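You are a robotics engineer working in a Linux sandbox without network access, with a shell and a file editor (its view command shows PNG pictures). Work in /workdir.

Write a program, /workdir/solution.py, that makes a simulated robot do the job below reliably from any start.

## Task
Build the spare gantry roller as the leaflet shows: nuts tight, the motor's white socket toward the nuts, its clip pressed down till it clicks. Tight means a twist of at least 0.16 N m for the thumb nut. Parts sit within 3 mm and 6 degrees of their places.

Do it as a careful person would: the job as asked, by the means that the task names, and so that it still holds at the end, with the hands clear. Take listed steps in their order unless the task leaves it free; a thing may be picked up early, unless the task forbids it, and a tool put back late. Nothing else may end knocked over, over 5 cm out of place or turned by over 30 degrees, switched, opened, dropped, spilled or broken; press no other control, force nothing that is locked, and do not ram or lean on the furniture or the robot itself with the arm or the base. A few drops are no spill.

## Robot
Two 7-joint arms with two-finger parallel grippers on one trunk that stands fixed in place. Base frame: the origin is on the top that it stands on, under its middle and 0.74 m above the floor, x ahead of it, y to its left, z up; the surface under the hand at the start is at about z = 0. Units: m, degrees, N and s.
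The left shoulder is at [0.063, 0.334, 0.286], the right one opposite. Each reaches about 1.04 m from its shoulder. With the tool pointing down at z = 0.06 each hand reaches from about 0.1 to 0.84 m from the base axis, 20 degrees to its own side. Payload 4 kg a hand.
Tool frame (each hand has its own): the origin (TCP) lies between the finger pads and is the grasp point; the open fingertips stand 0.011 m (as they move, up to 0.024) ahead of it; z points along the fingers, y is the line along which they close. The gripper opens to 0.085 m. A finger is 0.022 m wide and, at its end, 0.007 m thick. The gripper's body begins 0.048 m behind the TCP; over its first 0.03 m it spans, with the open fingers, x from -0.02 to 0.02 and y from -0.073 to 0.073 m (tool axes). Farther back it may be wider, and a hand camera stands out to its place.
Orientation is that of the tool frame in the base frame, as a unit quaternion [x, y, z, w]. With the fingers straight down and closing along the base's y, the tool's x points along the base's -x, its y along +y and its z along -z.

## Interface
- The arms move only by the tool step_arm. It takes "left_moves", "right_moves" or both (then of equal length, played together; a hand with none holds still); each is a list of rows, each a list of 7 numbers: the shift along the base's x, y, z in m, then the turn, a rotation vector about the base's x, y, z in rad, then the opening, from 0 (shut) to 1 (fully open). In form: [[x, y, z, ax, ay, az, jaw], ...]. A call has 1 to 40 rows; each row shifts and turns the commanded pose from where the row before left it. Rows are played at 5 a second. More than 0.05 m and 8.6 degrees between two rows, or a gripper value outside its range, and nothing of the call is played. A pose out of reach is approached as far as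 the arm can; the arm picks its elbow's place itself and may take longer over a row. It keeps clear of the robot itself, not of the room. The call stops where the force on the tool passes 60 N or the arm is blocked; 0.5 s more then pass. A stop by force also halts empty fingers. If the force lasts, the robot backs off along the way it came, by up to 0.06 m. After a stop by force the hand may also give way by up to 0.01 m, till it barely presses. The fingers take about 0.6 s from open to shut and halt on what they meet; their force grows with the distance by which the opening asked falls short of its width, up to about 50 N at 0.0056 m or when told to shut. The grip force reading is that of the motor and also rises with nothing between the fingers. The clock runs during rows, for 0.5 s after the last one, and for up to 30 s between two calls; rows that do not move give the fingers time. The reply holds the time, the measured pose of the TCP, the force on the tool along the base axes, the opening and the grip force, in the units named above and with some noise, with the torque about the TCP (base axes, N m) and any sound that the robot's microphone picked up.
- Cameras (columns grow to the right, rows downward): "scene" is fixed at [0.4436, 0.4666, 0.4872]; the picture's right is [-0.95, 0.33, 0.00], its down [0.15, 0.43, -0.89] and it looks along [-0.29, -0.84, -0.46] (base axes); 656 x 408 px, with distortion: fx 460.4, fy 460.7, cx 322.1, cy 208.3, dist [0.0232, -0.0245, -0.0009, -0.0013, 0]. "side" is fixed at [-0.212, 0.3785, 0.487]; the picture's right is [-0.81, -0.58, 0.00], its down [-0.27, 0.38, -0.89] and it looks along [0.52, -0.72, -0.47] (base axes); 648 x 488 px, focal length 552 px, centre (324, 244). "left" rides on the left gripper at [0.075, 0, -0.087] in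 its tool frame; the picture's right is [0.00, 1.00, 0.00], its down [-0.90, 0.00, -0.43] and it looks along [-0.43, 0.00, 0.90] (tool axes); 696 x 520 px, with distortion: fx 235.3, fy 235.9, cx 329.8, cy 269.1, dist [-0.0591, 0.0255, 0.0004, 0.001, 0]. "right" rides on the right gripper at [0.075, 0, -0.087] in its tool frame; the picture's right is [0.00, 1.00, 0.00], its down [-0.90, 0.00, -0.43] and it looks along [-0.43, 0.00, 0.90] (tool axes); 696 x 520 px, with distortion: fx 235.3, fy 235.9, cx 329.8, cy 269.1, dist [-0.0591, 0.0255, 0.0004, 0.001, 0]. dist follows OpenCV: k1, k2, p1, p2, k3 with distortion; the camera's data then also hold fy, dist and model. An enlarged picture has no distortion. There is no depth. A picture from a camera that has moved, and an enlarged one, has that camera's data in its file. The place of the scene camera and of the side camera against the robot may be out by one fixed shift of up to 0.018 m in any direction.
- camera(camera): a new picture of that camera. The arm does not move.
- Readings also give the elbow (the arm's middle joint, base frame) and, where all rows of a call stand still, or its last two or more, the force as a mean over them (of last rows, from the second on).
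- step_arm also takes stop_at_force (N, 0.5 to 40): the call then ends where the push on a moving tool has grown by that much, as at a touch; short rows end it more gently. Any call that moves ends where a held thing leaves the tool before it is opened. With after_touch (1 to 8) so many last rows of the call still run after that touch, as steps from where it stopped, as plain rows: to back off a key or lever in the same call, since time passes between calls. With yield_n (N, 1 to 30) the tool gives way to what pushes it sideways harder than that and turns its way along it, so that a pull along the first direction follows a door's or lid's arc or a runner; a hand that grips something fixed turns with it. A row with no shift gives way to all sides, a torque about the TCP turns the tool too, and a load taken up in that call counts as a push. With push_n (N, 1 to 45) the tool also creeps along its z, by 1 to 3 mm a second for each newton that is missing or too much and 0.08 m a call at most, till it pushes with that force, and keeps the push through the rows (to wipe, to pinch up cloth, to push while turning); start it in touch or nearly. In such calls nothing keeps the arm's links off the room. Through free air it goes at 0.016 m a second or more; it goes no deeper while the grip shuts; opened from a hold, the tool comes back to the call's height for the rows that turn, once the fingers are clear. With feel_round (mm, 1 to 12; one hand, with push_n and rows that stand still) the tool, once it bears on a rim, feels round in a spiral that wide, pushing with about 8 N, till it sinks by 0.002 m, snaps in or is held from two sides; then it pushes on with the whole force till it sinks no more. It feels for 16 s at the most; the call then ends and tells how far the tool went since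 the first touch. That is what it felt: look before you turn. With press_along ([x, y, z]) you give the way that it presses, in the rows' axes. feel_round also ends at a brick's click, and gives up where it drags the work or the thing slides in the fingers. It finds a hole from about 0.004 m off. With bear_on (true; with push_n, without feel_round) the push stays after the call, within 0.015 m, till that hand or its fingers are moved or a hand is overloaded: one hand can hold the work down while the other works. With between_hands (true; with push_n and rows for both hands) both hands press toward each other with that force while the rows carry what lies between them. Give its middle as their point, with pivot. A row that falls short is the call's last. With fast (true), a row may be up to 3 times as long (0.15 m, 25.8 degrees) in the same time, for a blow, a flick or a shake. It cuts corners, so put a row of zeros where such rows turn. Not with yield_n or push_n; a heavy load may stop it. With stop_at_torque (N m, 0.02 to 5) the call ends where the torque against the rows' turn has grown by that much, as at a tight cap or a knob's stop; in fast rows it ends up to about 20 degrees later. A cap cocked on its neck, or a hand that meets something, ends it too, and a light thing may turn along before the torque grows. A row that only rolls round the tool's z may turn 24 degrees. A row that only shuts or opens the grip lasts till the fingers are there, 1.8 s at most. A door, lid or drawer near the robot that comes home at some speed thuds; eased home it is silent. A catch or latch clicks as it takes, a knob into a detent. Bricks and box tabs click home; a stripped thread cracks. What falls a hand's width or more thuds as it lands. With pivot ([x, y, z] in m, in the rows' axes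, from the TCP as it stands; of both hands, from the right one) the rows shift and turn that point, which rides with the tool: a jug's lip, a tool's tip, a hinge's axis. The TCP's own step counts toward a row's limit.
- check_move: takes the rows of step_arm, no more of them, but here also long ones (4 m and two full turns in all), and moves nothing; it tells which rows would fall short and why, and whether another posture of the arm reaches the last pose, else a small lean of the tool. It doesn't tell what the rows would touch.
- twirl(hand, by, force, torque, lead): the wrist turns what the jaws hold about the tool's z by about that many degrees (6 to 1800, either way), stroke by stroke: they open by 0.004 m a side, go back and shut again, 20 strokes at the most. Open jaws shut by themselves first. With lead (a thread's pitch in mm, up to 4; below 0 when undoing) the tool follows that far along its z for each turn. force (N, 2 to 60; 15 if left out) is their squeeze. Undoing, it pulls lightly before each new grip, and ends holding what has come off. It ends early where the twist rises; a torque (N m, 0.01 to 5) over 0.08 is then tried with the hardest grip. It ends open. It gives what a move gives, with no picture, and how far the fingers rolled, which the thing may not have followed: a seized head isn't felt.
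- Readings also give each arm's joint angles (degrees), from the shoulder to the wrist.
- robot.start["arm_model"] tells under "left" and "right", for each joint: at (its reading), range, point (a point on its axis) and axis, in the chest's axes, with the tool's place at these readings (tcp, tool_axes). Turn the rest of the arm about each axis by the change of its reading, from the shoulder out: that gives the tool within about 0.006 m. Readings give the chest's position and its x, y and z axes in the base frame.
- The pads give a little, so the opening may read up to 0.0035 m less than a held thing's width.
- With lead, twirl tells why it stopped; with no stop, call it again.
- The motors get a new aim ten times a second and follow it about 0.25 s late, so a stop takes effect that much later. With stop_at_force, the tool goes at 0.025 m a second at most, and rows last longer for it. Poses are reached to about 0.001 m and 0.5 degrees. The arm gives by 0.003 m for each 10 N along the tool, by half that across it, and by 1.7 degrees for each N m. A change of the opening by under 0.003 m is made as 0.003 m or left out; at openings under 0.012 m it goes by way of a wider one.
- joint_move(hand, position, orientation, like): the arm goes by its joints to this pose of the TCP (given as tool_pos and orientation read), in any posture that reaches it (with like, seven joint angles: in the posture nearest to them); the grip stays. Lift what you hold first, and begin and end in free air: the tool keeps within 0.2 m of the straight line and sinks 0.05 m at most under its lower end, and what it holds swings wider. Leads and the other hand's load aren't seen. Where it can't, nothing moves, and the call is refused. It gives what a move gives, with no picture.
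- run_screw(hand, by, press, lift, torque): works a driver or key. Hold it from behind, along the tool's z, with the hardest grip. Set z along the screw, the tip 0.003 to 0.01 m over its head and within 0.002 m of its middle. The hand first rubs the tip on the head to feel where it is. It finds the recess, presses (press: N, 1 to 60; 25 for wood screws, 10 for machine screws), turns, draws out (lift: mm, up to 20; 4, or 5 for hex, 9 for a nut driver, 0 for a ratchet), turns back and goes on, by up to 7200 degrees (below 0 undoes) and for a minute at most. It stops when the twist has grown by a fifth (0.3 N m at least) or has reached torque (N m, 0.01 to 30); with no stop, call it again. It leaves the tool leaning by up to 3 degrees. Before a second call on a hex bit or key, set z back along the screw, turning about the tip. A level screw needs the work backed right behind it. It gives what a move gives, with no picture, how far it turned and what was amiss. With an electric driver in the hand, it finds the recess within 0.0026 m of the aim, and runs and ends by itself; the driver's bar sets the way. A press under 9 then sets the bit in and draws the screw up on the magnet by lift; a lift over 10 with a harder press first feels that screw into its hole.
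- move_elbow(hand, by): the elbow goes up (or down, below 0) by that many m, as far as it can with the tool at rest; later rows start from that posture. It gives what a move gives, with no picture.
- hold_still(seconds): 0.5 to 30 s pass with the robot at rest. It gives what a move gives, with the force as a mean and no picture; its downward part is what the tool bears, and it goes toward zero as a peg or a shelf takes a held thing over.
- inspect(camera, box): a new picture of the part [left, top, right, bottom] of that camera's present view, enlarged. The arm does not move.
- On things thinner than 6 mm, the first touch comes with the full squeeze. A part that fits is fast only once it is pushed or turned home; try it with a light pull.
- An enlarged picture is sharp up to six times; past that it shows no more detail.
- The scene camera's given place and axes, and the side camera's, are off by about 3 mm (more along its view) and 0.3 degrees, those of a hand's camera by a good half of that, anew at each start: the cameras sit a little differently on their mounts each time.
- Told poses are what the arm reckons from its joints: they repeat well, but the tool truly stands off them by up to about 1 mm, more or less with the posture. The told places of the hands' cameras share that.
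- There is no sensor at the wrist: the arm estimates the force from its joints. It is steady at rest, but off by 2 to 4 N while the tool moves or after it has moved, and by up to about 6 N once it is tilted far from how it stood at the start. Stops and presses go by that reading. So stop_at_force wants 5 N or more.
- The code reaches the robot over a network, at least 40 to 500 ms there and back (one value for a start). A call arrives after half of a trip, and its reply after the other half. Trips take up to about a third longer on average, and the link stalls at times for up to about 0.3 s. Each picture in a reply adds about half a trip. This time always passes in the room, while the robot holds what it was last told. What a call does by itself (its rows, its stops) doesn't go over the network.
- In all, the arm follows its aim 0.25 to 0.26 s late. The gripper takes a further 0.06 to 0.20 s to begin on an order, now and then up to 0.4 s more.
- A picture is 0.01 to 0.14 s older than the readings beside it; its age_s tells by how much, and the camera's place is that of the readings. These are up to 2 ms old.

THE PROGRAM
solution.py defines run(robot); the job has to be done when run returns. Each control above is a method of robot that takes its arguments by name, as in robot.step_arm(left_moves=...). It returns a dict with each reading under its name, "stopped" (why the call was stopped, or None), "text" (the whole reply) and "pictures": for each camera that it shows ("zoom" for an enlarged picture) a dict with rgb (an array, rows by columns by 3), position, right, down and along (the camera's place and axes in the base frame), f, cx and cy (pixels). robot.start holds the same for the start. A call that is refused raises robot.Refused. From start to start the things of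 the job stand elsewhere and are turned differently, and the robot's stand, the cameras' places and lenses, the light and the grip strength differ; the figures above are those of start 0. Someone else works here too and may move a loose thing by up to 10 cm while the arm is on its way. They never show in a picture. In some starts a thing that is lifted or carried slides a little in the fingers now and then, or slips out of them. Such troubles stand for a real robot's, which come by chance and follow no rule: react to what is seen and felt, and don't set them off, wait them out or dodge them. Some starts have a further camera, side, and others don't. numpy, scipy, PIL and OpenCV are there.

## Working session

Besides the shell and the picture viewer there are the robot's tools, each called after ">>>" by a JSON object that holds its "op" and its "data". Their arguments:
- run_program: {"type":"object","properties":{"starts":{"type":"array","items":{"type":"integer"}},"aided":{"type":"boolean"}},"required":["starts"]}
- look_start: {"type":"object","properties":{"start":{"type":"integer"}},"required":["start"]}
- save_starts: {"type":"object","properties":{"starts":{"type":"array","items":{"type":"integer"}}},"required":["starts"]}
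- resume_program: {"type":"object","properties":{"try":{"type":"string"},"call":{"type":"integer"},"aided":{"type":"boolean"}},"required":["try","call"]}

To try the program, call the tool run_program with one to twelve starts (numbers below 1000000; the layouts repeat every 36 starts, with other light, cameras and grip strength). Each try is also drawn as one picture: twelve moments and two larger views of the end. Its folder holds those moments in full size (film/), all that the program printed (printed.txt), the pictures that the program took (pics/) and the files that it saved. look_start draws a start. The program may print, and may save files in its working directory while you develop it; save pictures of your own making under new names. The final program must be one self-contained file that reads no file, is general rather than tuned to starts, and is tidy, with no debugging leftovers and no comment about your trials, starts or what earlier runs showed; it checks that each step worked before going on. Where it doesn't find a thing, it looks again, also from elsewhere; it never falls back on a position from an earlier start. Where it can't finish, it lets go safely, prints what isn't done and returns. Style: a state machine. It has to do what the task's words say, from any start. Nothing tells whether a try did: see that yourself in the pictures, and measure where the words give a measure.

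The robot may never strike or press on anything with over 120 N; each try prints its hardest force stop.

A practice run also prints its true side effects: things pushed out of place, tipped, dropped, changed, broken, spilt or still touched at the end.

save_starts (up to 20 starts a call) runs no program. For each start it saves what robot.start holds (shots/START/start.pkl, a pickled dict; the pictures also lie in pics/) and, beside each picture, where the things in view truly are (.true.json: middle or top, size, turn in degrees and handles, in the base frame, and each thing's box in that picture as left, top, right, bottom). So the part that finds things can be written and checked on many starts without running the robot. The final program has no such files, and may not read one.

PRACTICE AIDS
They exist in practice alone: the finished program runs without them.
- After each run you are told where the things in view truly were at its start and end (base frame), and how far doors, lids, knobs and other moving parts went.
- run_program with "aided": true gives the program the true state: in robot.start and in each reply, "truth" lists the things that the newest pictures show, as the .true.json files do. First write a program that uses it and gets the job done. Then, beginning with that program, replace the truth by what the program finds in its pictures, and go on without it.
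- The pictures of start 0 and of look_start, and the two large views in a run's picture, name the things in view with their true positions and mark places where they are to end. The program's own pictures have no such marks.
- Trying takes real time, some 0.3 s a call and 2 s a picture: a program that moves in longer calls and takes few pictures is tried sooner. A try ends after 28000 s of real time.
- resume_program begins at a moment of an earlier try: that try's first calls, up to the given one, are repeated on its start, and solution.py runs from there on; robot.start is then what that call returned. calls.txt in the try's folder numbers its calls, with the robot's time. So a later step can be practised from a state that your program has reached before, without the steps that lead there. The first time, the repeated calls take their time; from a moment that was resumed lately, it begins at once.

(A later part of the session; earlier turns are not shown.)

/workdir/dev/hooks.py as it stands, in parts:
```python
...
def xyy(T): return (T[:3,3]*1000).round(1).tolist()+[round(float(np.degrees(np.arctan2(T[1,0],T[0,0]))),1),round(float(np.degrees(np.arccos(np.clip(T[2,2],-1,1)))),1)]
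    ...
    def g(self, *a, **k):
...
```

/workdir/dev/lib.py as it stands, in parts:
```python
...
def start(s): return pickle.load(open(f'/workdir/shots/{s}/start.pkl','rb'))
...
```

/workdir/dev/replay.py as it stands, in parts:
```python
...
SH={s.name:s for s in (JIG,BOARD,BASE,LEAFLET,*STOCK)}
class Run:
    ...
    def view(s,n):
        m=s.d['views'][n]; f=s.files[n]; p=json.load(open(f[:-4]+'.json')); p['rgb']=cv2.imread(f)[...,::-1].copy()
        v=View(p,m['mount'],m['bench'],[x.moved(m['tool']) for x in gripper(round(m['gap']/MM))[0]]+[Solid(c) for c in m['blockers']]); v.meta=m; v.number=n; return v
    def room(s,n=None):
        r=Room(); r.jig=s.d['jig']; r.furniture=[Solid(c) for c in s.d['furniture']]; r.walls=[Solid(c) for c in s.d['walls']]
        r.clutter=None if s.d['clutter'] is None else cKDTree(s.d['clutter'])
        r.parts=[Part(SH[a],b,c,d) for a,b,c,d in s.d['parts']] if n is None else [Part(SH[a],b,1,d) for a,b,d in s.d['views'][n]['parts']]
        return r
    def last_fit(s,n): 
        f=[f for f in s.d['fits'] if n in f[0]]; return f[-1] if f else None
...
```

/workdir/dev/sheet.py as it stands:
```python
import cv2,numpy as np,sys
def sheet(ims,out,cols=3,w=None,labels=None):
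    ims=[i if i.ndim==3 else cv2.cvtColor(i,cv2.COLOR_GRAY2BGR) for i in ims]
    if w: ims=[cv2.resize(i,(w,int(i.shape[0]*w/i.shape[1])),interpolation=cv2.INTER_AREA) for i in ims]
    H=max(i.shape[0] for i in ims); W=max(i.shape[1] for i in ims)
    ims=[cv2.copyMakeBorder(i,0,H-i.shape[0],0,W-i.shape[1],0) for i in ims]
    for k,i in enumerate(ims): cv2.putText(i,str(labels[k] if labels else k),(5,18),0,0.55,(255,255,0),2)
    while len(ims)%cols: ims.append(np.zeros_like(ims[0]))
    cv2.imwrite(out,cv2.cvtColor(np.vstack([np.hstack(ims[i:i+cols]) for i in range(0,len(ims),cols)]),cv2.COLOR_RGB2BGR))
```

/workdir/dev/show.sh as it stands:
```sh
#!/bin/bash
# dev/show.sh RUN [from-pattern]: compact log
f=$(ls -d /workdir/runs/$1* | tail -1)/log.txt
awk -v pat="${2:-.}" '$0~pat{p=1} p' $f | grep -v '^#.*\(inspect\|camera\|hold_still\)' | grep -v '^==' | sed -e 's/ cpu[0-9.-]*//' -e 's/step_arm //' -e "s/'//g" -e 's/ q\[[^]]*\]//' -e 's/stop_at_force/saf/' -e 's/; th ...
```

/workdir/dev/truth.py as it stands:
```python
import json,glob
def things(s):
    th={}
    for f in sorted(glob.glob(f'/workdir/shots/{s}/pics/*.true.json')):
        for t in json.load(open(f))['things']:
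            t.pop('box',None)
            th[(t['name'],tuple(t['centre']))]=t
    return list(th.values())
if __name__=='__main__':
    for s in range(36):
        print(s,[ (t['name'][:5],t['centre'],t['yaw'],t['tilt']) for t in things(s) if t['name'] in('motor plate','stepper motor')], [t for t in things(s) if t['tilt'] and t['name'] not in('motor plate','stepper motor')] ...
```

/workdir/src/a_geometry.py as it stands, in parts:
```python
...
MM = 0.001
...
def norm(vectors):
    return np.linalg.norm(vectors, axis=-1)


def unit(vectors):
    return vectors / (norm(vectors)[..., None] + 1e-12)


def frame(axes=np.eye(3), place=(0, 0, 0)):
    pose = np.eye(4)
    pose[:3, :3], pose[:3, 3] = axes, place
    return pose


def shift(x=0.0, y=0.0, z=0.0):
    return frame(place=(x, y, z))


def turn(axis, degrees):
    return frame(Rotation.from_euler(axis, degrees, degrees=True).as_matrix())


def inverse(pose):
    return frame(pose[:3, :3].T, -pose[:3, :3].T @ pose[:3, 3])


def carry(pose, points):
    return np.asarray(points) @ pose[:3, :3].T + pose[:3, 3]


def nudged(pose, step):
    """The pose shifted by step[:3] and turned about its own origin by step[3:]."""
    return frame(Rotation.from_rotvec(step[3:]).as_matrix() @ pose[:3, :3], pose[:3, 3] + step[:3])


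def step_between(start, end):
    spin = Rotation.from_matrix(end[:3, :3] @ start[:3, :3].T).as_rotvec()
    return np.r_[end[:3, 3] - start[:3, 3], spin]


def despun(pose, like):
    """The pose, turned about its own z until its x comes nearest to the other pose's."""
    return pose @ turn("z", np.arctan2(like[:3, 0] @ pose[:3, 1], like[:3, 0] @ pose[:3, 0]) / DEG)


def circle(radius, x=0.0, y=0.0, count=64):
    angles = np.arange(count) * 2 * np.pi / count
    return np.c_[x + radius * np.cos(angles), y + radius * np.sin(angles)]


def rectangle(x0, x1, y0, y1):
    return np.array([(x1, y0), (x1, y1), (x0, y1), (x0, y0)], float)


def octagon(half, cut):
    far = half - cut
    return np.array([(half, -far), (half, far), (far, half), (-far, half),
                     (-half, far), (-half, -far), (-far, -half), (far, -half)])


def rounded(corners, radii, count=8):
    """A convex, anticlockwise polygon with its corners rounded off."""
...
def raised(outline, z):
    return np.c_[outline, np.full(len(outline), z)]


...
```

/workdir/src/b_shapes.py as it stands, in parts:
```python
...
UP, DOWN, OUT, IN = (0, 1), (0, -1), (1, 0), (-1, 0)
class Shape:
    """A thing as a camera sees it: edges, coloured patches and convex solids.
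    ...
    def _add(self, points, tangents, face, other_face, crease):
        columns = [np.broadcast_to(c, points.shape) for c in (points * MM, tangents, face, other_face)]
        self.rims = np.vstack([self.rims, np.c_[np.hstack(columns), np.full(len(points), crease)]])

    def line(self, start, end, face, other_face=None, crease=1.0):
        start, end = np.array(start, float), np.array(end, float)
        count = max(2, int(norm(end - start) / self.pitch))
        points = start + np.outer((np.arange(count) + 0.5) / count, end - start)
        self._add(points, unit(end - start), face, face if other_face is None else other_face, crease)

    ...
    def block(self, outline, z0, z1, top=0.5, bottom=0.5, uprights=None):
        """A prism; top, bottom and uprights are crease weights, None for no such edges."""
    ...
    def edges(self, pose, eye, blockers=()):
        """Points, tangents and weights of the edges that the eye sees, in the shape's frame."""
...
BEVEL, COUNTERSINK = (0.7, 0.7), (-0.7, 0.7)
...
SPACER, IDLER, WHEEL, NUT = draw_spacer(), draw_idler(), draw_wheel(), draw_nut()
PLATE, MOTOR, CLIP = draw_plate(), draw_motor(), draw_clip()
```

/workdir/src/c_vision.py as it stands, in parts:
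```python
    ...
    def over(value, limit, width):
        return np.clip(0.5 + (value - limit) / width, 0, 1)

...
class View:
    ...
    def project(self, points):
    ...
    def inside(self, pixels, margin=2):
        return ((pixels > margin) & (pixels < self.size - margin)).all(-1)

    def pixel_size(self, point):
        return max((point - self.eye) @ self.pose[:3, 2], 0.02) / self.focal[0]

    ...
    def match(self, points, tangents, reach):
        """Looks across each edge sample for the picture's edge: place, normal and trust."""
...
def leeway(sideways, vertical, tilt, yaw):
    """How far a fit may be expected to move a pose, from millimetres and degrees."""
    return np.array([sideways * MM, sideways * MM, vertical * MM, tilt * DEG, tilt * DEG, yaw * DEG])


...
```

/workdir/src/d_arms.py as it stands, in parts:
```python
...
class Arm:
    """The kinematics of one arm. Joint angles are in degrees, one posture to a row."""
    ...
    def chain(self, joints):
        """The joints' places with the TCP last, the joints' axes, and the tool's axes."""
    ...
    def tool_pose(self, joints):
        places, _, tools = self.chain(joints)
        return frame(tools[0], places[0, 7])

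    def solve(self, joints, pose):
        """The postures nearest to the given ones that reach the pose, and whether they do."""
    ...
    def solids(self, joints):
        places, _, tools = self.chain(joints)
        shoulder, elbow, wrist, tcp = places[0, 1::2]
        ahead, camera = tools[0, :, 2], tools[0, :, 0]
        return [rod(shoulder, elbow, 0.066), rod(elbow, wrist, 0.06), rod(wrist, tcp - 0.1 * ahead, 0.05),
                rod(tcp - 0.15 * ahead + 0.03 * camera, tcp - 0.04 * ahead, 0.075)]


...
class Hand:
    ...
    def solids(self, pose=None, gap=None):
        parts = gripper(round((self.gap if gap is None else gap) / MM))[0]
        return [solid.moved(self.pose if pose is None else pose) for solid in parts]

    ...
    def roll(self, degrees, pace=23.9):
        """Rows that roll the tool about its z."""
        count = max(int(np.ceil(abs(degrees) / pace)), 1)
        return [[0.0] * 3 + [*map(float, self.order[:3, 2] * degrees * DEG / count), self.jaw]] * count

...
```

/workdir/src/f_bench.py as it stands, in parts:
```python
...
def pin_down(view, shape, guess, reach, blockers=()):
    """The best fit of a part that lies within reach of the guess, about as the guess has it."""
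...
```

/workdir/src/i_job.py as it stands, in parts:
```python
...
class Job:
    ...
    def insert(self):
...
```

```bash
cd /workdir && W=230 dev/show.sh 016 | cut -c1-230 | head -60
```

```text
plan nut [520.7, -402.2, 9.0, 6.6, 0.3] right pitch 0 cost 7.2 pick 1.6 place 1.0 [ -9. 34. -0. 99. 0. 46. -104.] [ 57. 27. -0. 109. 0. 44. -117.] 
#190 t432.3 right 2rows d[0. 0. 0.] jaw40.0 -> [280.9 -29.8 140.4] F[0.5, 0.5, 0.2] gap40.0 gf0
#191 t436.0 joint_move right -> [ 520.2 -402.6 148.8] F[1.0, 1.0, 2.1] gap40.0 gf0 off2
#192 t437.3 joint_move right -> [ 521.2 -402.1 109.2] F[-0.6, 0.6, 3.5] gap40.0 gf0 off0
locate nut [520.3, -403.5, 9.4, 6.6, 0.9] [-0.5 -1.4 0.4 0.8 -0.3 0. ] sup0.75 col1.00 seen1.00
#194 t441.9 right {saf: 8} 17rows d[ -0.6 -1.7 -74.6] jaw40.0 -> [ 519.5 -403.5 34.5] F[0.3, -0.3, 3.0] gap40.0 gf0
#195 t443.2 right 2rows d[0. 0. 0.] jaw0.0 -> [ 519.6 -403.5 34.5] F[0.1, -0.4, 3.0] gap28.0 gf37
#196 t445.4 right 7rows d[-0.4 -1.1 90. ] jaw0.0 -> [ 519.4 -404.5 124.4] F[-0.5, -0.4, -0.2] gap28.0 gf37
range -275 45
#197 t446.8 joint_move right -> [ 519. -403.9 164. ] F[0.6, 0.2, 0.4] gap28.0 gf37 off0
#198 t460.7 joint_move right -> [281.3 14. 124.9] F[0.2, 0.5, 0.9] gap28.0 gf37 off3
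held nut [-1.9 -0.1 2. 0.5 -1.2 -0. ] sup0.73 col0.96 seen0.98
seat [-1.8 -0.7 0.1 0.3 1.1 -0.2] sup0.84 seen0.81
#201 t464.8 right {saf: 6} 12rows d[ -0.8 -2.1 -30.8] jaw0.0 -> [281.1 12.3 99.8] F[-0.5, -1.4, 3.4] gap27.5 gf37 T[0.18, -0.2, 0.02] STOP:stopped in row 10 ( touch
inserted [ 0.2 0.5 4.8 -0.1 -0.2 0. ] entry 6.7
NOTE touch real 44 T [ 0.18 -0.2 0.02] F [-0.5 -1.4 3.4] q7 158
floor 0.09652091786380798 order [281.0, 11.7, 99.7, -144.9, 177.6] pose [281.1, 12.3, 99.8, -144.9, 177.7]
#202 t470.3 right {stop_at_torque: 0.12} 15rows d[0. 0. 0.] jaw0.0 -> [281. 11.8 99.7] F[-0.7, 0.7, -0.8] gap27.2 gf37
NOTE stroke 315 real 90 T [-0.07 -0.29 -0.01] F [-0.7 0.7 -0.8] q7 -92
NOTE rest real 99 T [-0.11 -0.25 -0.02] F [-0.8 0.7 -0.8] q7 -92
#204 t472.9 right 2rows d[0. 0. 0.] jaw34.0 -> [281. 11.8 99.7] F[-0.2, -0.2, 1.1] gap34.5 gf0
NOTE open real 105 T [-0.06 -0.13 0.03] F [-0.2 -0.2 1.1] q7 -92
#206 t474.4 right 2rows d[ 0. 0. -2.] jaw34.0 -> [281. 11.8 97.5] F[0.4, -1.8, 2.3] gap34.5 gf0
NOTE back real 107 T [ 0.26 -0.05 0.06] F [ 0.4 -1.8 2.3] q7 -92
#207 t476.0 right 2rows d[0. 0. 0.] jaw25.5 -> [280.8 11.9 97.6] F[0.4, -1.5, 1.4] gap27.2 gf18
NOTE shut real 113 T [ 0.22 -0.11 0.01] F [ 0.4 -1.5 1.4] q7 -92
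#208 t477.1 right {stop_at_torque: 0.12} 2rows d[0. 0. 0.] jaw25.5 -> [280.8 11.9 97.6] F[0.3, -1.7, 1.6] gap27.2 gf17
NOTE stroke 0 real 123 T [ 0.23 -0.13 0.01] F [ 0.3 -1.7 1.6] q7 -92
NOTE rest real 132 T [ 0.22 -0.07 0.01] F [ 0.8 -1.6 1.4] q7 -92
#210 t479.7 right 2rows d[0. 0. 0.] jaw34.0 -> [280.8 11.9 97.6] F[0.5, -1.8, 1.2] gap33.5 gf0
NOTE open real 137 T [ 0.25 -0.1 0.01] F [ 0.5 -1.8 1.2] q7 -92
#212 t481.2 right 2rows d[ 0. 0. -1.2] jaw34.0 -> [281. 11.7 96.2] F[0.9, 0.4, 1.0] gap33.5 gf0
NOTE back real 138 T [-0.15 0. 0.04] F [0.9 0.4 1. ] q7 -91
#213 t482.6 right 2rows d[0. 0. 0.] jaw25.5 -> [280.9 11.7 96.2] F[1.2, 0.4, 1.0] gap27.2 gf17
NOTE shut real 144 T [-0.15 0.02 0.04] F [1.2 0.4 1. ] q7 -91
#214 t483.9 right {stop_at_torque: 0.12} 2rows d[0. 0. 0.] jaw25.5 -> [280.9 11.7 96.2] F[1.0, 0.6, 1.0] gap27.2 gf17
NOTE stroke 0 real 155 T [-0.18 0. 0.04] F [1. 0.6 1. ] q7 -91
NOTE rest real 165 T [-0.15 -0.01 0.04] F [0.9 0.4 1. ] q7 -91
#216 t486.5 right 2rows d[0. 0. 0.] jaw34.0 -> [280.9 11.7 96.2] F[1.0, 0.6, 1.0] gap33.5 gf0
NOTE open real 170 T [-0.17 0.01 0.04] F [1. 0.6 1. ] q7 -91
#218 t488.0 right 2rows d[0. 0. 0.] jaw34.0 -> [280.9 11.7 96.2] F[1.0, 0.6, 0.8] gap33.5 gf0
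NOTE back real 172 T [-0.17 0.01 0.04] F [1. 0.6 0.8] q7 -91
#219 t489.5 right 2rows d[0. 0. 0.] jaw25.5 -> [280.9 11.7 96.2] F[0.7, 0.3, 1.0] gap27.2 gf17
NOTE shut real 179 T [-0.15 -0.03 0.03] F [0.7 0.3 1. ] q7 -91
#220 t490.7 right {stop_at_torque: 0.12} 2rows d[0. 0. 0.] jaw25.5 -> [280.9 11.7 96.2] F[1.0, 0.6, 0.9] gap27.2 gf18
NOTE stroke 0 real 190 T [-0.17 0.01 0.03] F [1. 0.6 0.9] q7 -91
NOTE rest real 201 T [-0.18 -0.02 0.03] F [0.7 0.6 1.1] q7 -91
#222 t493.2 right 2rows d[0. 0. 0.] jaw34.0 -> [280.9 11.7 96.2] F[0.6, 0.4, 1.0] gap33.5 gf0
NOTE open real 206 T [-0.16 -0.03 0.03] F [0.6 0.4 1. ] q7 -91
#224 t494.8 right 2rows d[0. 0. 0.] jaw34.0 -> [280.9 11.7 96.2] F[0.8, 0.3, 0.9] gap33.5 gf0
NOTE back real 208 T [-0.13 -0.01 0.03] F [0.8 0.3 0.9] q7 -91
#225 t496.3 right 2rows d[0. 0. 0.] jaw25.5 -> [280.9 11.7 96.2] F[0.7, 0.3, 1.1] gap27.2 gf18
NOTE shut real 214 T [-0.14 -0.03 0.03] F [0.7 0.3 1.1] q7 -91
#226 t497.5 right {stop_at_torque: 0.12} 2rows d[0. 0. 0.] jaw25.5 -> [280.9 11.7 96.2] F[0.7, 0.5, 1.0] gap27.2 gf18
NOTE stroke 0 real 224 T [-0.16 -0.03 0.03] F [0.7 0.5 1. ] q7 -91
NOTE rest real 233 T [-0.15 0. 0.03] F [0.9 0.4 1. ] q7 -91
#228 t500.0 right 2rows d[0. 0. 0.] jaw34.0 -> [280.9 11.7 96.2] F[0.9, 0.3, 0.9] gap33.5 gf0
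NOTE open real 238 T [-0.14 0.01 0.03] F [0.9 0.3 0.9] q7 -91
#230 t501.6 right 2rows d[0. 0. 0.] jaw34.0 -> [280.9 11.7 96.2] F[0.9, 0.3, 0.9] gap33.5 gf0
NOTE back real 239 T [-0.14 0. 0.03] F [0.9 0.3 0.9] q7 -91
```

```bash
cd /workdir && grep "^#20[1-7] " runs/016_start3/log.txt | grep -o "q\[[^]]*\]" | tr '\n' ' '; grep "^#202" runs/016_start3/log.txt | cut -c150-; W=200 dev/show.sh 016 twirl | grep -v "^#.*5rows" | head -24 | cut -c1-170; grep -c "" runs/016_start3/calls.txt; grep -n "step_arm" runs/016_start3/calls.txt | sed -n '3,4p' | cut -c1-300
```

```text
q[ 52  30  -5 110   1  42 158] q[103  67  94 112 -67  87 -92] q[103  67  94 112 -67  87 -92] q[103  68  93 112 -68  87 -92] q[103  68  93 112 -68  87 -92]   94 112 -67  87 -92]
#257 t540.9 twirl right {by: 90, lead: 1.25, torque: 0.25, force: 15} -> [282.4 13.4 96.8] F[1.5, -1.2, 2.0] gap41.3 gf0 | fingers rolled: 90.0 / strokes: 2
NOTE twirl real 440 T [ 0.16 0.13 -0.16] F [ 1.5 -1.2 2. ] q7 -55
#259 t542.8 right 2rows d[0. 0. 0.] jaw0.0 -> [282.4 13.4 96.9] F[1.4, -0.9, 2.0] gap27.2 gf36
NOTE gripped real 456 T [ 0.11 0.14 -0.14] F [ 1.4 -0.9 2. ] q7 -55
NOTE turn +4 real 470 T [-0.03 0.03 -0.01] F [ 0.6 -0.3 1.5] q7 -58
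NOTE turn +4 real 485 T [-0.14 -0.33 -0.02] F [-1.6 0.7 1.7] q7 -61
NOTE turn +4 real 499 T [-0.24 -0.05 0.02] F [-0.3 0.7 2.5] q7 -64
NOTE turn +4 real 511 T [ 0.2 -0.33 -0.03] F [-2. 0.5 0.3] q7 -68
NOTE turn +4 real 526 T [ 0.18 0.04 -0.08] F [ 0.5 -0.2 0.9] q7 -70
NOTE turn +4 real 540 T [0.15 0.2 0.03] F [ 1.3 -1.2 1. ] q7 -74
NOTE turn +4 real 553 T [ 0.18 -0.27 -0.09] F [-0.5 -0.9 0.1] q7 -77
NOTE turn +4 real 564 T [ 0.22 -0.03 -0.15] F [ 0.1 -1.9 0.9] q7 -80
NOTE turn +4 real 575 T [-0.06 -0.41 -0.02] F [-0.6 -0.1 1.4] q7 -83
NOTE turn +4 real 586 T [ 0.36 -0.09 -0.04] F [-0.3 -1.5 0.8] q7 -86
NOTE turn +4 real 599 T [ 0.12 -0.04 -0.01] F [ 0.8 -1.1 1.4] q7 -89
NOTE turn +4 real 613 T [ 0.25 -0.2 -0.08] F [ 0.6 -0.9 2.2] q7 -92
NOTE turn +4 real 629 T [ 0.2 -0.09 0.02] F [-0.4 -1.6 2. ] q7 -96
NOTE turn +4 real 644 T [ 0.21 -0.31 0.05] F [-1. -2.1 1.3] q7 -99
#275 t569.8 right 2rows d[0. 0. 0.] jaw34.0 -> [282.9 13.4 97. ] F[-1.2, -0.8, 1.2] gap34.5 gf0
NOTE open real 652 T [ 0.02 -0.26 -0.09] F [-1.1 -0.8 1.4] q7 -99
277
30:30 83.4 s step_arm
31:31 85.5 s step_arm
```

```bash
cd /workdir
cat > dev/t9.py <<'X'
from lib import *
st=pickle.load(open('shots/3/start.pkl','rb'))
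arm=Arm(st['arm_model']['right'],np.array(st['chest position']))
q=np.array([[52,30,-5,110,1,42,158.]]); T=arm.tool_pose(q[0])
for a in range(5,316,5):
    q,_=arm.solve(q,T@turn('z',a))
    if a%45==0: print(a,q.round(),arm.chain(q)[0][0,3].round(2))
X
python dev/t9.py; sed -n 1,60p dev/rings.py
```

```text
45 [[ 61.  30.   8. 110.  -8.  42. 122.]] [ 0.17 -0.15  0.65]
90 [[ 70.  30.  20. 111. -17.  44.  86.]] [ 0.14 -0.13  0.65]
135 [[ 78.  32.  32. 111. -26.  46.  49.]] [ 0.11 -0.11  0.64]
180 [[ 86.  35.  45. 111. -34.  50.  13.]] [ 0.08 -0.08  0.63]
225 [[ 93.  40.  56. 112. -42.  55. -24.]] [ 0.05 -0.06  0.61]
270 [[ 98.  45.  67. 112. -50.  62. -62.]] [ 0.03 -0.03  0.58]
315 [[ 101.   52.   77.  112.  -56.   69. -101.]] [0.01 0.   0.54]
"""joint fit of ring rims over many pictures"""
from replay import *
from scipy.sparse import lil_matrix
RIMS={
'spacer':(5,[(8,0.7,BEVEL,OUT),(7.3,0,UP,BEVEL),(5,0,UP,COUNTERSINK),(4.2,0.7,COUNTERSINK,IN)],{(0,0),(1,1),(2,1)}),
'idler':(6,[(9,0,UP,OUT),(9,1,OUT,DOWN),(4.8,0,UP,UP),(4.2,0,UP,UP),(2.65,0,UP,IN),(6.1,1.3,OUT,DOWN)],{(0,0),(0,1)}),
'wheel':(7,[(17,0.5,BEVEL,OUT),(17,1.3,OUT,DOWN),(11,0,UP,IN),(9.2,0.5,UP,UP),(5.7,0.5,UP,UP),(4.2,0.8,UP,IN),(16.5,0,UP,BEVEL)],{(0,0),(2,1),(6,1)}),
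}
name=sys.argv[1]; H,rims,fixed=RIMS[name]; full=SH[name]
par=np.array([r[:2] for r in rims],float)
obs=[]
for run in sys.argv[2:]:
    r=Run(run)
    for n in sorted(r.files):
        f=r.last_fit(n)
        if f and f[1]==name and f[4]>0.55 and len(f[0])==1:
            v=r.view(n)
            if v.pixel_size(f[3][:3,3])<0.17e-3:
                held=norm(f[3][:3,3]-v.meta['tool'][:3,3])<0.035
                bl=[] if held else [s for p in r.room(n).parts if p.seated for s in p.solids()]+JIG.placed(v.meta['jig'])
                pose=f[3] if f[3][2,2]>0 else f[3]@ON_HEAD
                obs.append([v,pose,pose.copy(),held,bl,run,n])
obs=[o for o in obs if o[3]][:24]+[o for o in obs if not o[3]][:24]
print(len(obs),'pictures',sum(o[3] for o in obs),'held')
for it,reach in enumerate((0.5,0.35,0.25,0.2)):
    M=[]
    for k,(v,pose,_,held,bl,*_) in enumerate(obs):
        for i,((r0,d0),(_,_,fa,fb)) in enumerate(zip(par,rims)):
            for side in (1,-1):
                s=Shape('x',0.8); s.solids=full.solids; s.loop(circle(r0,count=256),side*(H-d0),(fa[0],side*fa[1]),(fb[0],side*fb[1]),0.7)
                P,T,w=s.edges(pose,v.eye,v.blockers+bl); ok=v.inside(v.project(carry(pose,P)),4); P,T=P[ok],T[ok]
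                if held and len(P):
                    y=carry(inverse(v.meta['tool'])@pose,P)[:,1]-(inverse(v.meta['tool'])@pose)[1,3]; ok=abs(y)<v.meta['gap']/2-0.6e-3; P,T=P[ok],T[ok]
                if len(P)>3:
                    pl,ac,tr=v.match(carry(pose,P),T@pose[:3,:3].T,reach*MM)
                    M.append((k,i,side,unit(P[:,:2]),pl,ac,tr))
    def res(x,parts=False):
        p=x[:par.size].reshape(-1,2); out=[]
        poses=[nudged(o[1],x[par.size+6*k:][:6]*[1e-3,1e-3,1e-3,DEG,DEG,DEG]) for k,o in enumerate(obs)]
        for k,i,side,d,pl,ac,tr in M:
            P=np.c_[d*p[i,0],np.full(len(d),side*(H-p[i,1]))]*MM
            out.append(((pl-obs[k][0].project(carry(poses[k],P)))*ac).sum(1)*np.sqrt(tr))
        if parts: return out,poses
        for k,o in enumerate(obs):
            out.append(step_between(o[2],poses[k])/(leeway(20,20,20,1) if o[3] else leeway(20,20,0.7,1))*2)
        out.append(np.array([(p[i,j]-rims[i][j])*(1e3 if (i,j) in fixed else 1) for i in range(len(p)) for j in (0,1)]))
        return np.concatenate(out)
    x0=np.r_[par.ravel(),np.zeros(6*len(obs))]; S=lil_matrix((len(res(x0)),len(x0))); a=0
    for k,i,side,d,*_ in M: S[a:a+len(d),2*i:2*i+2]=1; S[a:a+len(d),par.size+6*k:par.size+6*k+6]=1; a+=len(d)
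    for k in range(len(obs)): S[a:a+6,par.size+6*k:par.size+6*k+6]=1; a+=6
    for j in range(par.size): S[a+j,j]=1
    x=x0
    from scipy.optimize._numdiff import approx_derivative, group_columns
    g=group_columns(S)
    for _ in range(4):
        e=res(x); J=approx_derivative(res,x,sparsity=(S,g),abs_step=1e-4).toarray(); w=1/(1+(e/0.7)**2); w[-par.size-6*len(obs):]=1
        x=x-np.linalg.solve(J.T@(J*w[:,None]),J.T@(w*e))
    out,poses=res(x,True); par=x[:par.size].reshape(-1,2)
    for o,p in zip(obs,poses): o[1]=p
print(par.round(3))
```

```bash
cd /workdir && python - <<'X'
import sys; sys.path.insert(0,'dev')
from replay import *
for name in ('015','016'):
    r=Run(name); out={}
    for n in sorted(r.files):
        f=r.last_fit(n)
        if f and f[1] in ('nut','plate','motor','clip','base') and n>170 and n<315: out.setdefault(f[1],[]).append(n)
    print(name,out)
r=Run('015'); ims=[]
for n in (183,184,189,199,210,278):
    v=r.view(n); f=r.last_fit(n); ims.append(over(v,[(SH[f[1]],f[3])]))
sheet(ims,'view/a.png',3,w=660,labels=[183,184,189,199,210,278])
X
```

```text
015 {'plate': [178, 183, 189, 200, 230, 258, 278, 294], 'base': [184], 'nut': [193, 199, 210, 224, 229, 240, 242, 247, 252, 257, 268], 'motor': [272, 277, 283], 'clip': [286, 293, 308, 311, 314]}
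016 {'nut': [193, 199], 'plate': [200]}
```

View /workdir/view/a.png

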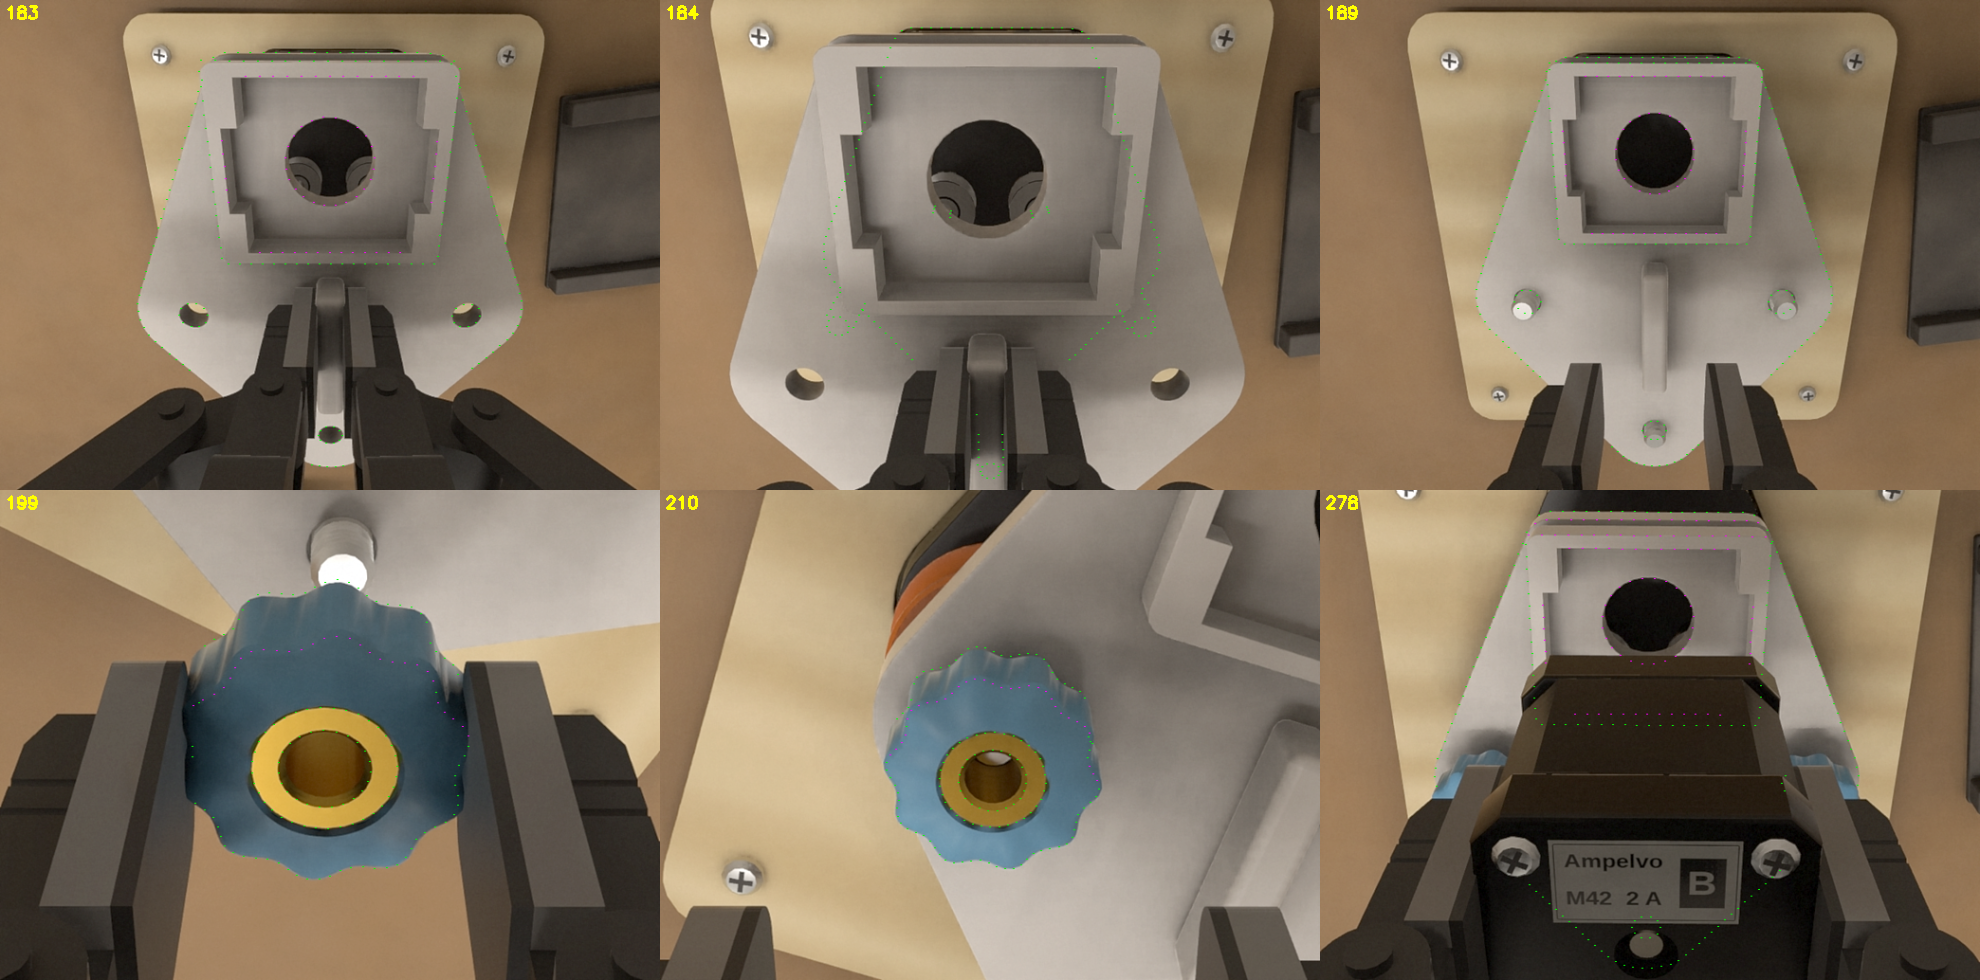

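```bash
cd /workdir && cat > dev/refine.py <<'X'
"""joint fit of shape parameters over many pictures: refine(draw, params, obs)"""
from replay import *
def refine(draw,P,obs,reaches=(0.7,0.45,0.3,0.25),sig=1.0):
    keys=list(P); P0=dict(P); P=dict(P)
    for reach in reaches:
        sh=draw(P); D=[]
        for k in keys:
            Q=dict(P); Q[k]+=1e-4; r2=draw(Q).rims
            D.append((r2[:,:3]-sh.rims[:,:3])/1e-4 if r2.shape==sh.rims.shape else np.zeros((len(sh.rims),3)))
        D=np.array(D); tree=cKDTree(sh.rims[:,:3]); M=[]
        for o in obs:
            v,pose=o['view'],o['pose']; pts,T,w=sh.edges(pose,v.eye,v.blockers+o.get('bl',[])); d,idx=tree.query(pts)
            ok=(d<1e-9)&v.inside(v.project(carry(pose,pts)),4); pts,T,w,idx=pts[ok],T[ok],w[ok],idx[ok]
            M.append((idx,w,*v.match(carry(pose,pts),T@pose[:3,:3].T,max(reach*MM,1.2*v.pixel_size(pose[:3,3])))))
        n=len(keys); dx=np.zeros(n)
        for it in range(4):
            N=n+6*len(obs); H=np.zeros((N,N)); g=np.zeros(N); rms=[]
            for j,(o,(idx,w,pl,ac,tr)) in enumerate(zip(obs,M)):
                v,pose=o['view'],o['pose']; W=carry(pose,sh.rims[idx,:3]+np.tensordot(dx,D[:,idx],1)); px=v.project(W); e=((pl-px)*ac).sum(1)
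                S=((v.project(W+1e-6*np.eye(3)[:,None])-px)*ac).sum(2).T/1e-6
                J=np.c_[np.einsum('kni,ni->nk',D[:,idx]@pose[:3,:3].T,S),S,np.cross(W-pose[:3,3],S)]; ww=tr*np.minimum(w+0.3,1)/(0.7**2+e**2)*0.3
                ii=np.r_[:n,n+6*j:n+6*j+6]; H[np.ix_(ii,ii)]+=J.T@(J*ww[:,None]); g[ii]+=J.T@(ww*e); rms.append(np.median(abs(e)))
                s=o['slack']**-2.; kk=np.arange(n+6*j,n+6*j+6); H[kk,kk]+=s; g[kk]+=s*step_between(pose,o['prior'])
            H[range(n),range(n)]+=sig**-2; g[:n]+=(np.array([P0[k]-P[k] for k in keys])-dx)*sig**-2
            x=np.linalg.solve(H,g); dx+=x[:n]
            for j,o in enumerate(obs): o['pose']=nudged(o['pose'],x[n+6*j:n+6*j+6])
        for k,d in zip(keys,dx): P[k]+=d
    sd=np.sqrt(np.diag(np.linalg.inv(H)))[:n]
    print(' '.join('%s=%.2f(%.2f)'%(k,P[k],s) for k,s in zip(keys,sd))); print('median px',np.round(np.median(rms),2))
    return P
U=np.array([1e3,1e3,1e3,57.3,57.3,57.3])
def gather(name,runs,minsup=0.55):
    obs=[]
    for run in runs:
        r=Run(run)
        for n in sorted(r.files):
            f=r.last_fit(n)
            if f and f[1]==name and f[4]>minsup and len(f[0])==1 and not any(x[1]!=name for x in r.d['fits'] if n in x[0]):
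                v=r.view(n); held=norm(f[3][:3,3]-v.meta['tool'][:3,3])<0.07
                bl=[s for p in r.room(n).parts if p.seated and p.shape.name!=name for s in p.solids()] if not held else []
                if name=='plate' and not held: bl=[s for p in r.room(n).parts if p.seated and p.shape.name in('nut','motor') for s in p.solids()]
                obs.append(dict(view=v,pose=f[3],prior=f[3].copy(),slack=leeway(20,20,10,20),held=held,bl=bl,id=(run,n)))
    return obs
X
cat > dev/r_nut.py <<'X'
from refine import *
def draw(p):
    nut = Shape("nut", 0.8); nut.solids=NUT.solids
    def loop(o,z,*a):
        P=raised(o,z); al=unit(np.roll(o,-1,0)-np.roll(o,1,0)); fs=[raised(al[:, ::-1]*(out,-out),up) for out,up in a[:2]]; nut._add(P,raised(al,0),*fs,a[2])
    c=np.cos(np.arange(120)*np.pi/6); c2=np.cos(np.arange(120)*np.pi/3)
    loop(circle(p['R']-p['A']*c+p['B']*c2,count=120),p['top'],UP,OUT,0.01)
    loop(circle(p['R2']-p['A']*c+p['B']*c2,count=120),p['bot'],DOWN,OUT,0.01)
    loop(circle(p['brass'],count=50),9,UP,UP,1); loop(circle(p['cs'],count=40),9,UP,COUNTERSINK,1); loop(circle(p['hole'],count=40),p['hz'],COUNTERSINK,IN,0.6)
    return nut
obs=gather('nut',['015','016'])
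for o in obs:
    if not o['held']:
        z=0.009 if o['pose'][2,3]<0.03 else None
        if z: o['prior']=shift(*o['pose'][:2,3],z)@frame(despun(np.eye(4),o['pose'])[:3,:3]); o['slack']=leeway(20,1,0.4,50)
    else:
        o['slack']=leeway(20,20,0.7,50)
        t=o['view'].meta['tool']
P=refine(draw,dict(R=13.5,R2=13.5,A=0.72,B=0,top=8,bot=-3.7,brass=7,cs=4.45,hole=3.8,hz=8.4),obs)
for o in obs: print(o['id'],o['held'],xyy(inverse(o['view'].meta['tool'])@o['pose']) if o['held'] else xyy(o['pose']))
X
cat > dev/r_plate.py <<'X'
from refine import *
def draw(p):
    s = Shape("plate", 1.5); 
    corners = [(p['x1'], -p['y1']), (p['x1'], p['y1']), (p['x2'], p['y2']), (p['x3'], 0), (p['x2'], -p['y2'])]
    s.block(rounded(corners, [p['r1'], p['r1'], p['r2'], p['r3'], p['r2']]), -p['th'], 0, top=0.4, bottom=0.4); s.solids=PLATE.solids
    for x, y in ((0,42),(0,-42),(p['hx'],0)): s.loop(circle(p['hole'], x, y), 0, UP, UP, 1.5)
    s.loop(circle(p['shaft'], p['sx'], 0), p['floor'], UP, UP, 0.7)
    s.loop(rounded(rectangle(p['sx'] - p['ox'], p['sx'] + p['ox'], -p['oy'], p['oy']),[3]*4), p['wall'], UP, OUT, 0.6)
    for side in (1, -1):
        s.line((p['sx'] + side * p['ix'], -20, p['wall']), (p['sx'] + side * p['ix'], 20, p['wall']), (0, 0, 1), crease=0.6)
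        s.line((p['sx'] - 9, side * p['sy'], p['wall']), (p['sx'] + 9, side * p['sy'], p['wall']), (0, 0, 1), crease=0.6)
        for e in (1,-1):
            s.line((p['sx']+e*12.2,side*p['iy'],p['wall']),(p['sx']+e*20,side*p['iy'],p['wall']),(0,0,1))
            s.line((p['sx']+e*p['slot'],side*22,p['wall']),(p['sx']+e*p['slot'],side*24.7,p['wall']),(0,0,1))
    return s
obs=gather('plate',['015','016'])
P=refine(draw,dict(x1=73.5,y1=28,x2=-2.6,y2=61.7,x3=-78,r1=6,r2=17.3,r3=17,th=8.3,hx=-51.5,hole=4.3,shaft=11.6,sx=47.4,floor=0,ox=24.65,oy=28.5,wall=9.2,ix=21.5,sy=25.2,iy=21.5,slot=10.5),obs)
for o in obs: print(o['id'],o['held'],xyy(o['pose']),(step_between(o['prior'],o['pose'])*U).round(1))
X
python dev/r_nut.py; python dev/r_plate.py
```

```text
R=13.82(0.04) R2=13.83(0.04) A=0.68(0.01) B=0.00(0.01) top=7.49(0.03) bot=-1.54(0.06) brass=6.93(0.02) cs=4.43(0.01) hole=3.72(0.01) hz=8.20(0.02)
median px 0.24
('015', 193) False [520.4, -403.8, 9.7, 6.6, 0.3]
('015', 199) True [1.5, -0.8, 27.6, 131.5, 179.5]
('015', 210) False [280.6, 13.0, 67.1, 12.0, 0.5]
('015', 224) False [264.7, -310.6, 8.8, 40.6, 0.2]
('015', 229) True [-0.8, 0.6, 28.5, 144.7, 179.1]
('015', 240) False [280.8, -71.7, 67.6, 4.7, 0.2]
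('015', 242) False [180.4, -290.9, 8.2, -0.3, 0.2]
('015', 247) True [3.5, -0.1, 18.8, 149.5, 165.1]
('015', 252) False [342.9, -288.9, 8.1, -151.3, 0.1]
('015', 257) True [-0.8, -0.2, 27.9, 115.6, 179.6]
('015', 268) False [228.5, -29.1, 66.3, 22.2, 0.2]
('016', 193) False [520.1, -403.9, 10.0, 6.7, 0.3]
('016', 199) True [-0.3, -0.2, 24.9, 131.9, 179.7]
x1=73.44(0.11) y1=27.82(0.05) x2=-2.71(0.07) y2=61.76(0.08) x3=-78.40(0.15) r1=6.69(0.36) r2=17.05(0.28) r3=16.82(0.14) th=8.26(0.15) hx=-51.57(0.11) hole=4.48(0.03) shaft=11.58(0.03) sx=47.22(0.08) floor=0.03(0.12) ox=24.60(0.04) oy=28.54(0.04) wall=8.95(0.09) ix=21.43(0.03) sy=25.23(0.05) iy=21.42(0.04) slot=10.48(0.05)
median px 0.19
('015', 178) False [376.2, -200.8, 16.7, 103.8, 9.5] [-0.   0.1 -0.   0.2  0.1 -0. ]
('015', 183) True [281.7, -27.6, 94.3, 0.3, 0.3] [ 0.1 -0.  -0.  -0.  -0.2  0. ]
('015', 189) False [281.2, -29.2, 58.1, 0.1, 0.9] [ 0.2  0.   0.  -0.1 -0.2 -0. ]
('015', 200) False [281.2, -29.3, 58.2, 0.1, 0.9] [ 0.2 -0.  -0.   0.  -0.2  0. ]
('015', 230) False [280.2, -29.8, 57.9, 1.7, 0.9] [ 0.3 -0.  -0.   0.1  0.1  0.2]
('015', 258) False [280.9, -30.1, 57.3, 0.7, 1.1] [ 0.3 -0.1  0.   0.3 -0.   0.1]
('015', 278) False [281.4, -28.1, 58.2, -0.1, 0.5] [ 0.2  0.  -0.1  0.1 -0.2 -0. ]
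('015', 294) False [280.2, -30.1, 58.6, -0.0, 0.8] [ 0.2 -0.  -0.2  0.2  0.   0. ]
('016', 200) False [281.5, -29.2, 58.8, 0.1, 1.1] [ 0.3 -0.  -0.1  0.1 -0.1  0. ]
```

```bash
cd /workdir && cat > dev/r_motor.py <<'X'
from refine import *
def draw(p):
    m = Shape("motor", 1.0)
    m.block(octagon(p['h'], p['c']), 0, p['z1'], top=0.3, bottom=0.1, uprights=0.01)
    m.block(octagon(p['hm'], p['cm']), p['z1'], p['z2'], top=None, bottom=None, uprights=0.01)
    m.block(octagon(p['h'], p['c']), p['z2'], p['L'], top=0.3, bottom=None, uprights=0.01)
    m.solids=MOTOR.solids
    for x, y in itertools.product((15.5, -15.5), repeat=2): m.loop(circle(p['scr'], x, y), p['L']+p['sz'], UP)
    m.loop(rectangle(p['l0'], p['l1'], -p['ly'], p['ly']), p['L'], UP)
    m.loop(circle(p['dot']),p['L']+p['dz'],UP)
    for y in (-1, 1):
        m.line((p['sx'], y*p['sy'], 37), (p['sx'], y*p['sy'], 45), (-1, 0, 0), (0, y, 0), 0.4)
        m.line((-26, y*p['sy'], p['s1']), (-21.5, y*p['sy'], p['s1']), (0, 0, 1), (0, y, 0), 0.4)
    for z, face in ((p['s0'], -1), (p['s1'], 1)): m.line((p['sx'], -7, z), (p['sx'], 7, z), (-1, 0, 0), (0, 0, face), 0.4)
    return m
obs=gather('motor',['015']); r=Run('015'); seat=obs[-1]['pose']
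for n in (298,308,311,314):
    v=r.view(n); f=pin_down(v,MOTOR,seat,0.003); print(n,xyy(f.pose),round(f.support,2))
    obs.append(dict(view=v,pose=f.pose,prior=f.pose.copy(),slack=leeway(20,20,10,20),held=False,bl=[],id=n))
for o in obs:
    if not o['held']:
        o['prior'][:3,:3]=turn('z',xyy(o['pose'])[3])[:3,:3]; o['prior'][2,3]=0.058 if o['pose'][2,3]>0.04 else 0.028; o['slack']=leeway(20,1.2,0.5,20)
P=refine(draw,dict(h=20.9,c=2.7,hm=20.5,cm=5,z1=9,z2=38,L=48,scr=2.8,sz=0,l0=5,l1=17.5,ly=11.5,dot=2.3,dz=0,sx=-26.9,sy=8,s0=36,s1=46),obs,reaches=(1,0.7,0.45,0.3,0.25))
for o in obs: print(o['id'],o['held'],xyy(o['pose']),xyy(inverse(o['view'].meta['tool'])@o['pose']) if o['held'] else '')
sh=draw(P); sheet([over(o['view'],[(sh,o['pose'])]) for o in obs[:3]+obs[4:]],'view/a.png',3,w=660,labels=[str(o['id']) for o in obs[:3]+obs[4:]])
X
python dev/r_motor.py
```

```text
298 [327.8, -30.6, 59.3, 0.1, 0.7] 0.64
308 [329.8, -28.0, 58.4, 0.6, 0.4] 0.58
311 [329.6, -27.9, 57.9, 0.4, 0.8] 0.55
314 [330.1, -28.2, 58.1, 0.5, 0.4] 0.57
h=20.99(0.02) c=3.88(0.02) hm=20.84(0.03) cm=6.24(0.04) z1=8.31(0.11) z2=38.00(1.00) L=47.26(0.13) scr=2.91(0.01) sz=0.54(0.03) l0=5.12(0.03) l1=17.77(0.02) ly=11.61(0.02) dot=2.30(0.04) dz=-0.55(0.13) sx=-26.54(0.03) sy=7.97(0.02) s0=36.17(0.17) s1=44.84(0.13)
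median px 0.28
('015', 272) False [249.7, -521.1, 28.4, -18.4, 0.2] 
('015', 277) True [327.2, -28.9, 125.0, 0.4, 0.8] [-0.1, -0.6, 42.3, 0.0, 179.2]
('015', 283) False [328.6, -29.0, 58.3, -0.0, 0.7] 
298 False [328.0, -30.5, 59.0, 0.1, 0.3] 
308 False [329.6, -27.9, 58.8, 0.6, 0.6] 
311 False [329.7, -28.1, 58.2, 0.6, 0.6] 
314 False [329.7, -28.2, 58.5, 0.6, 0.6] 
```

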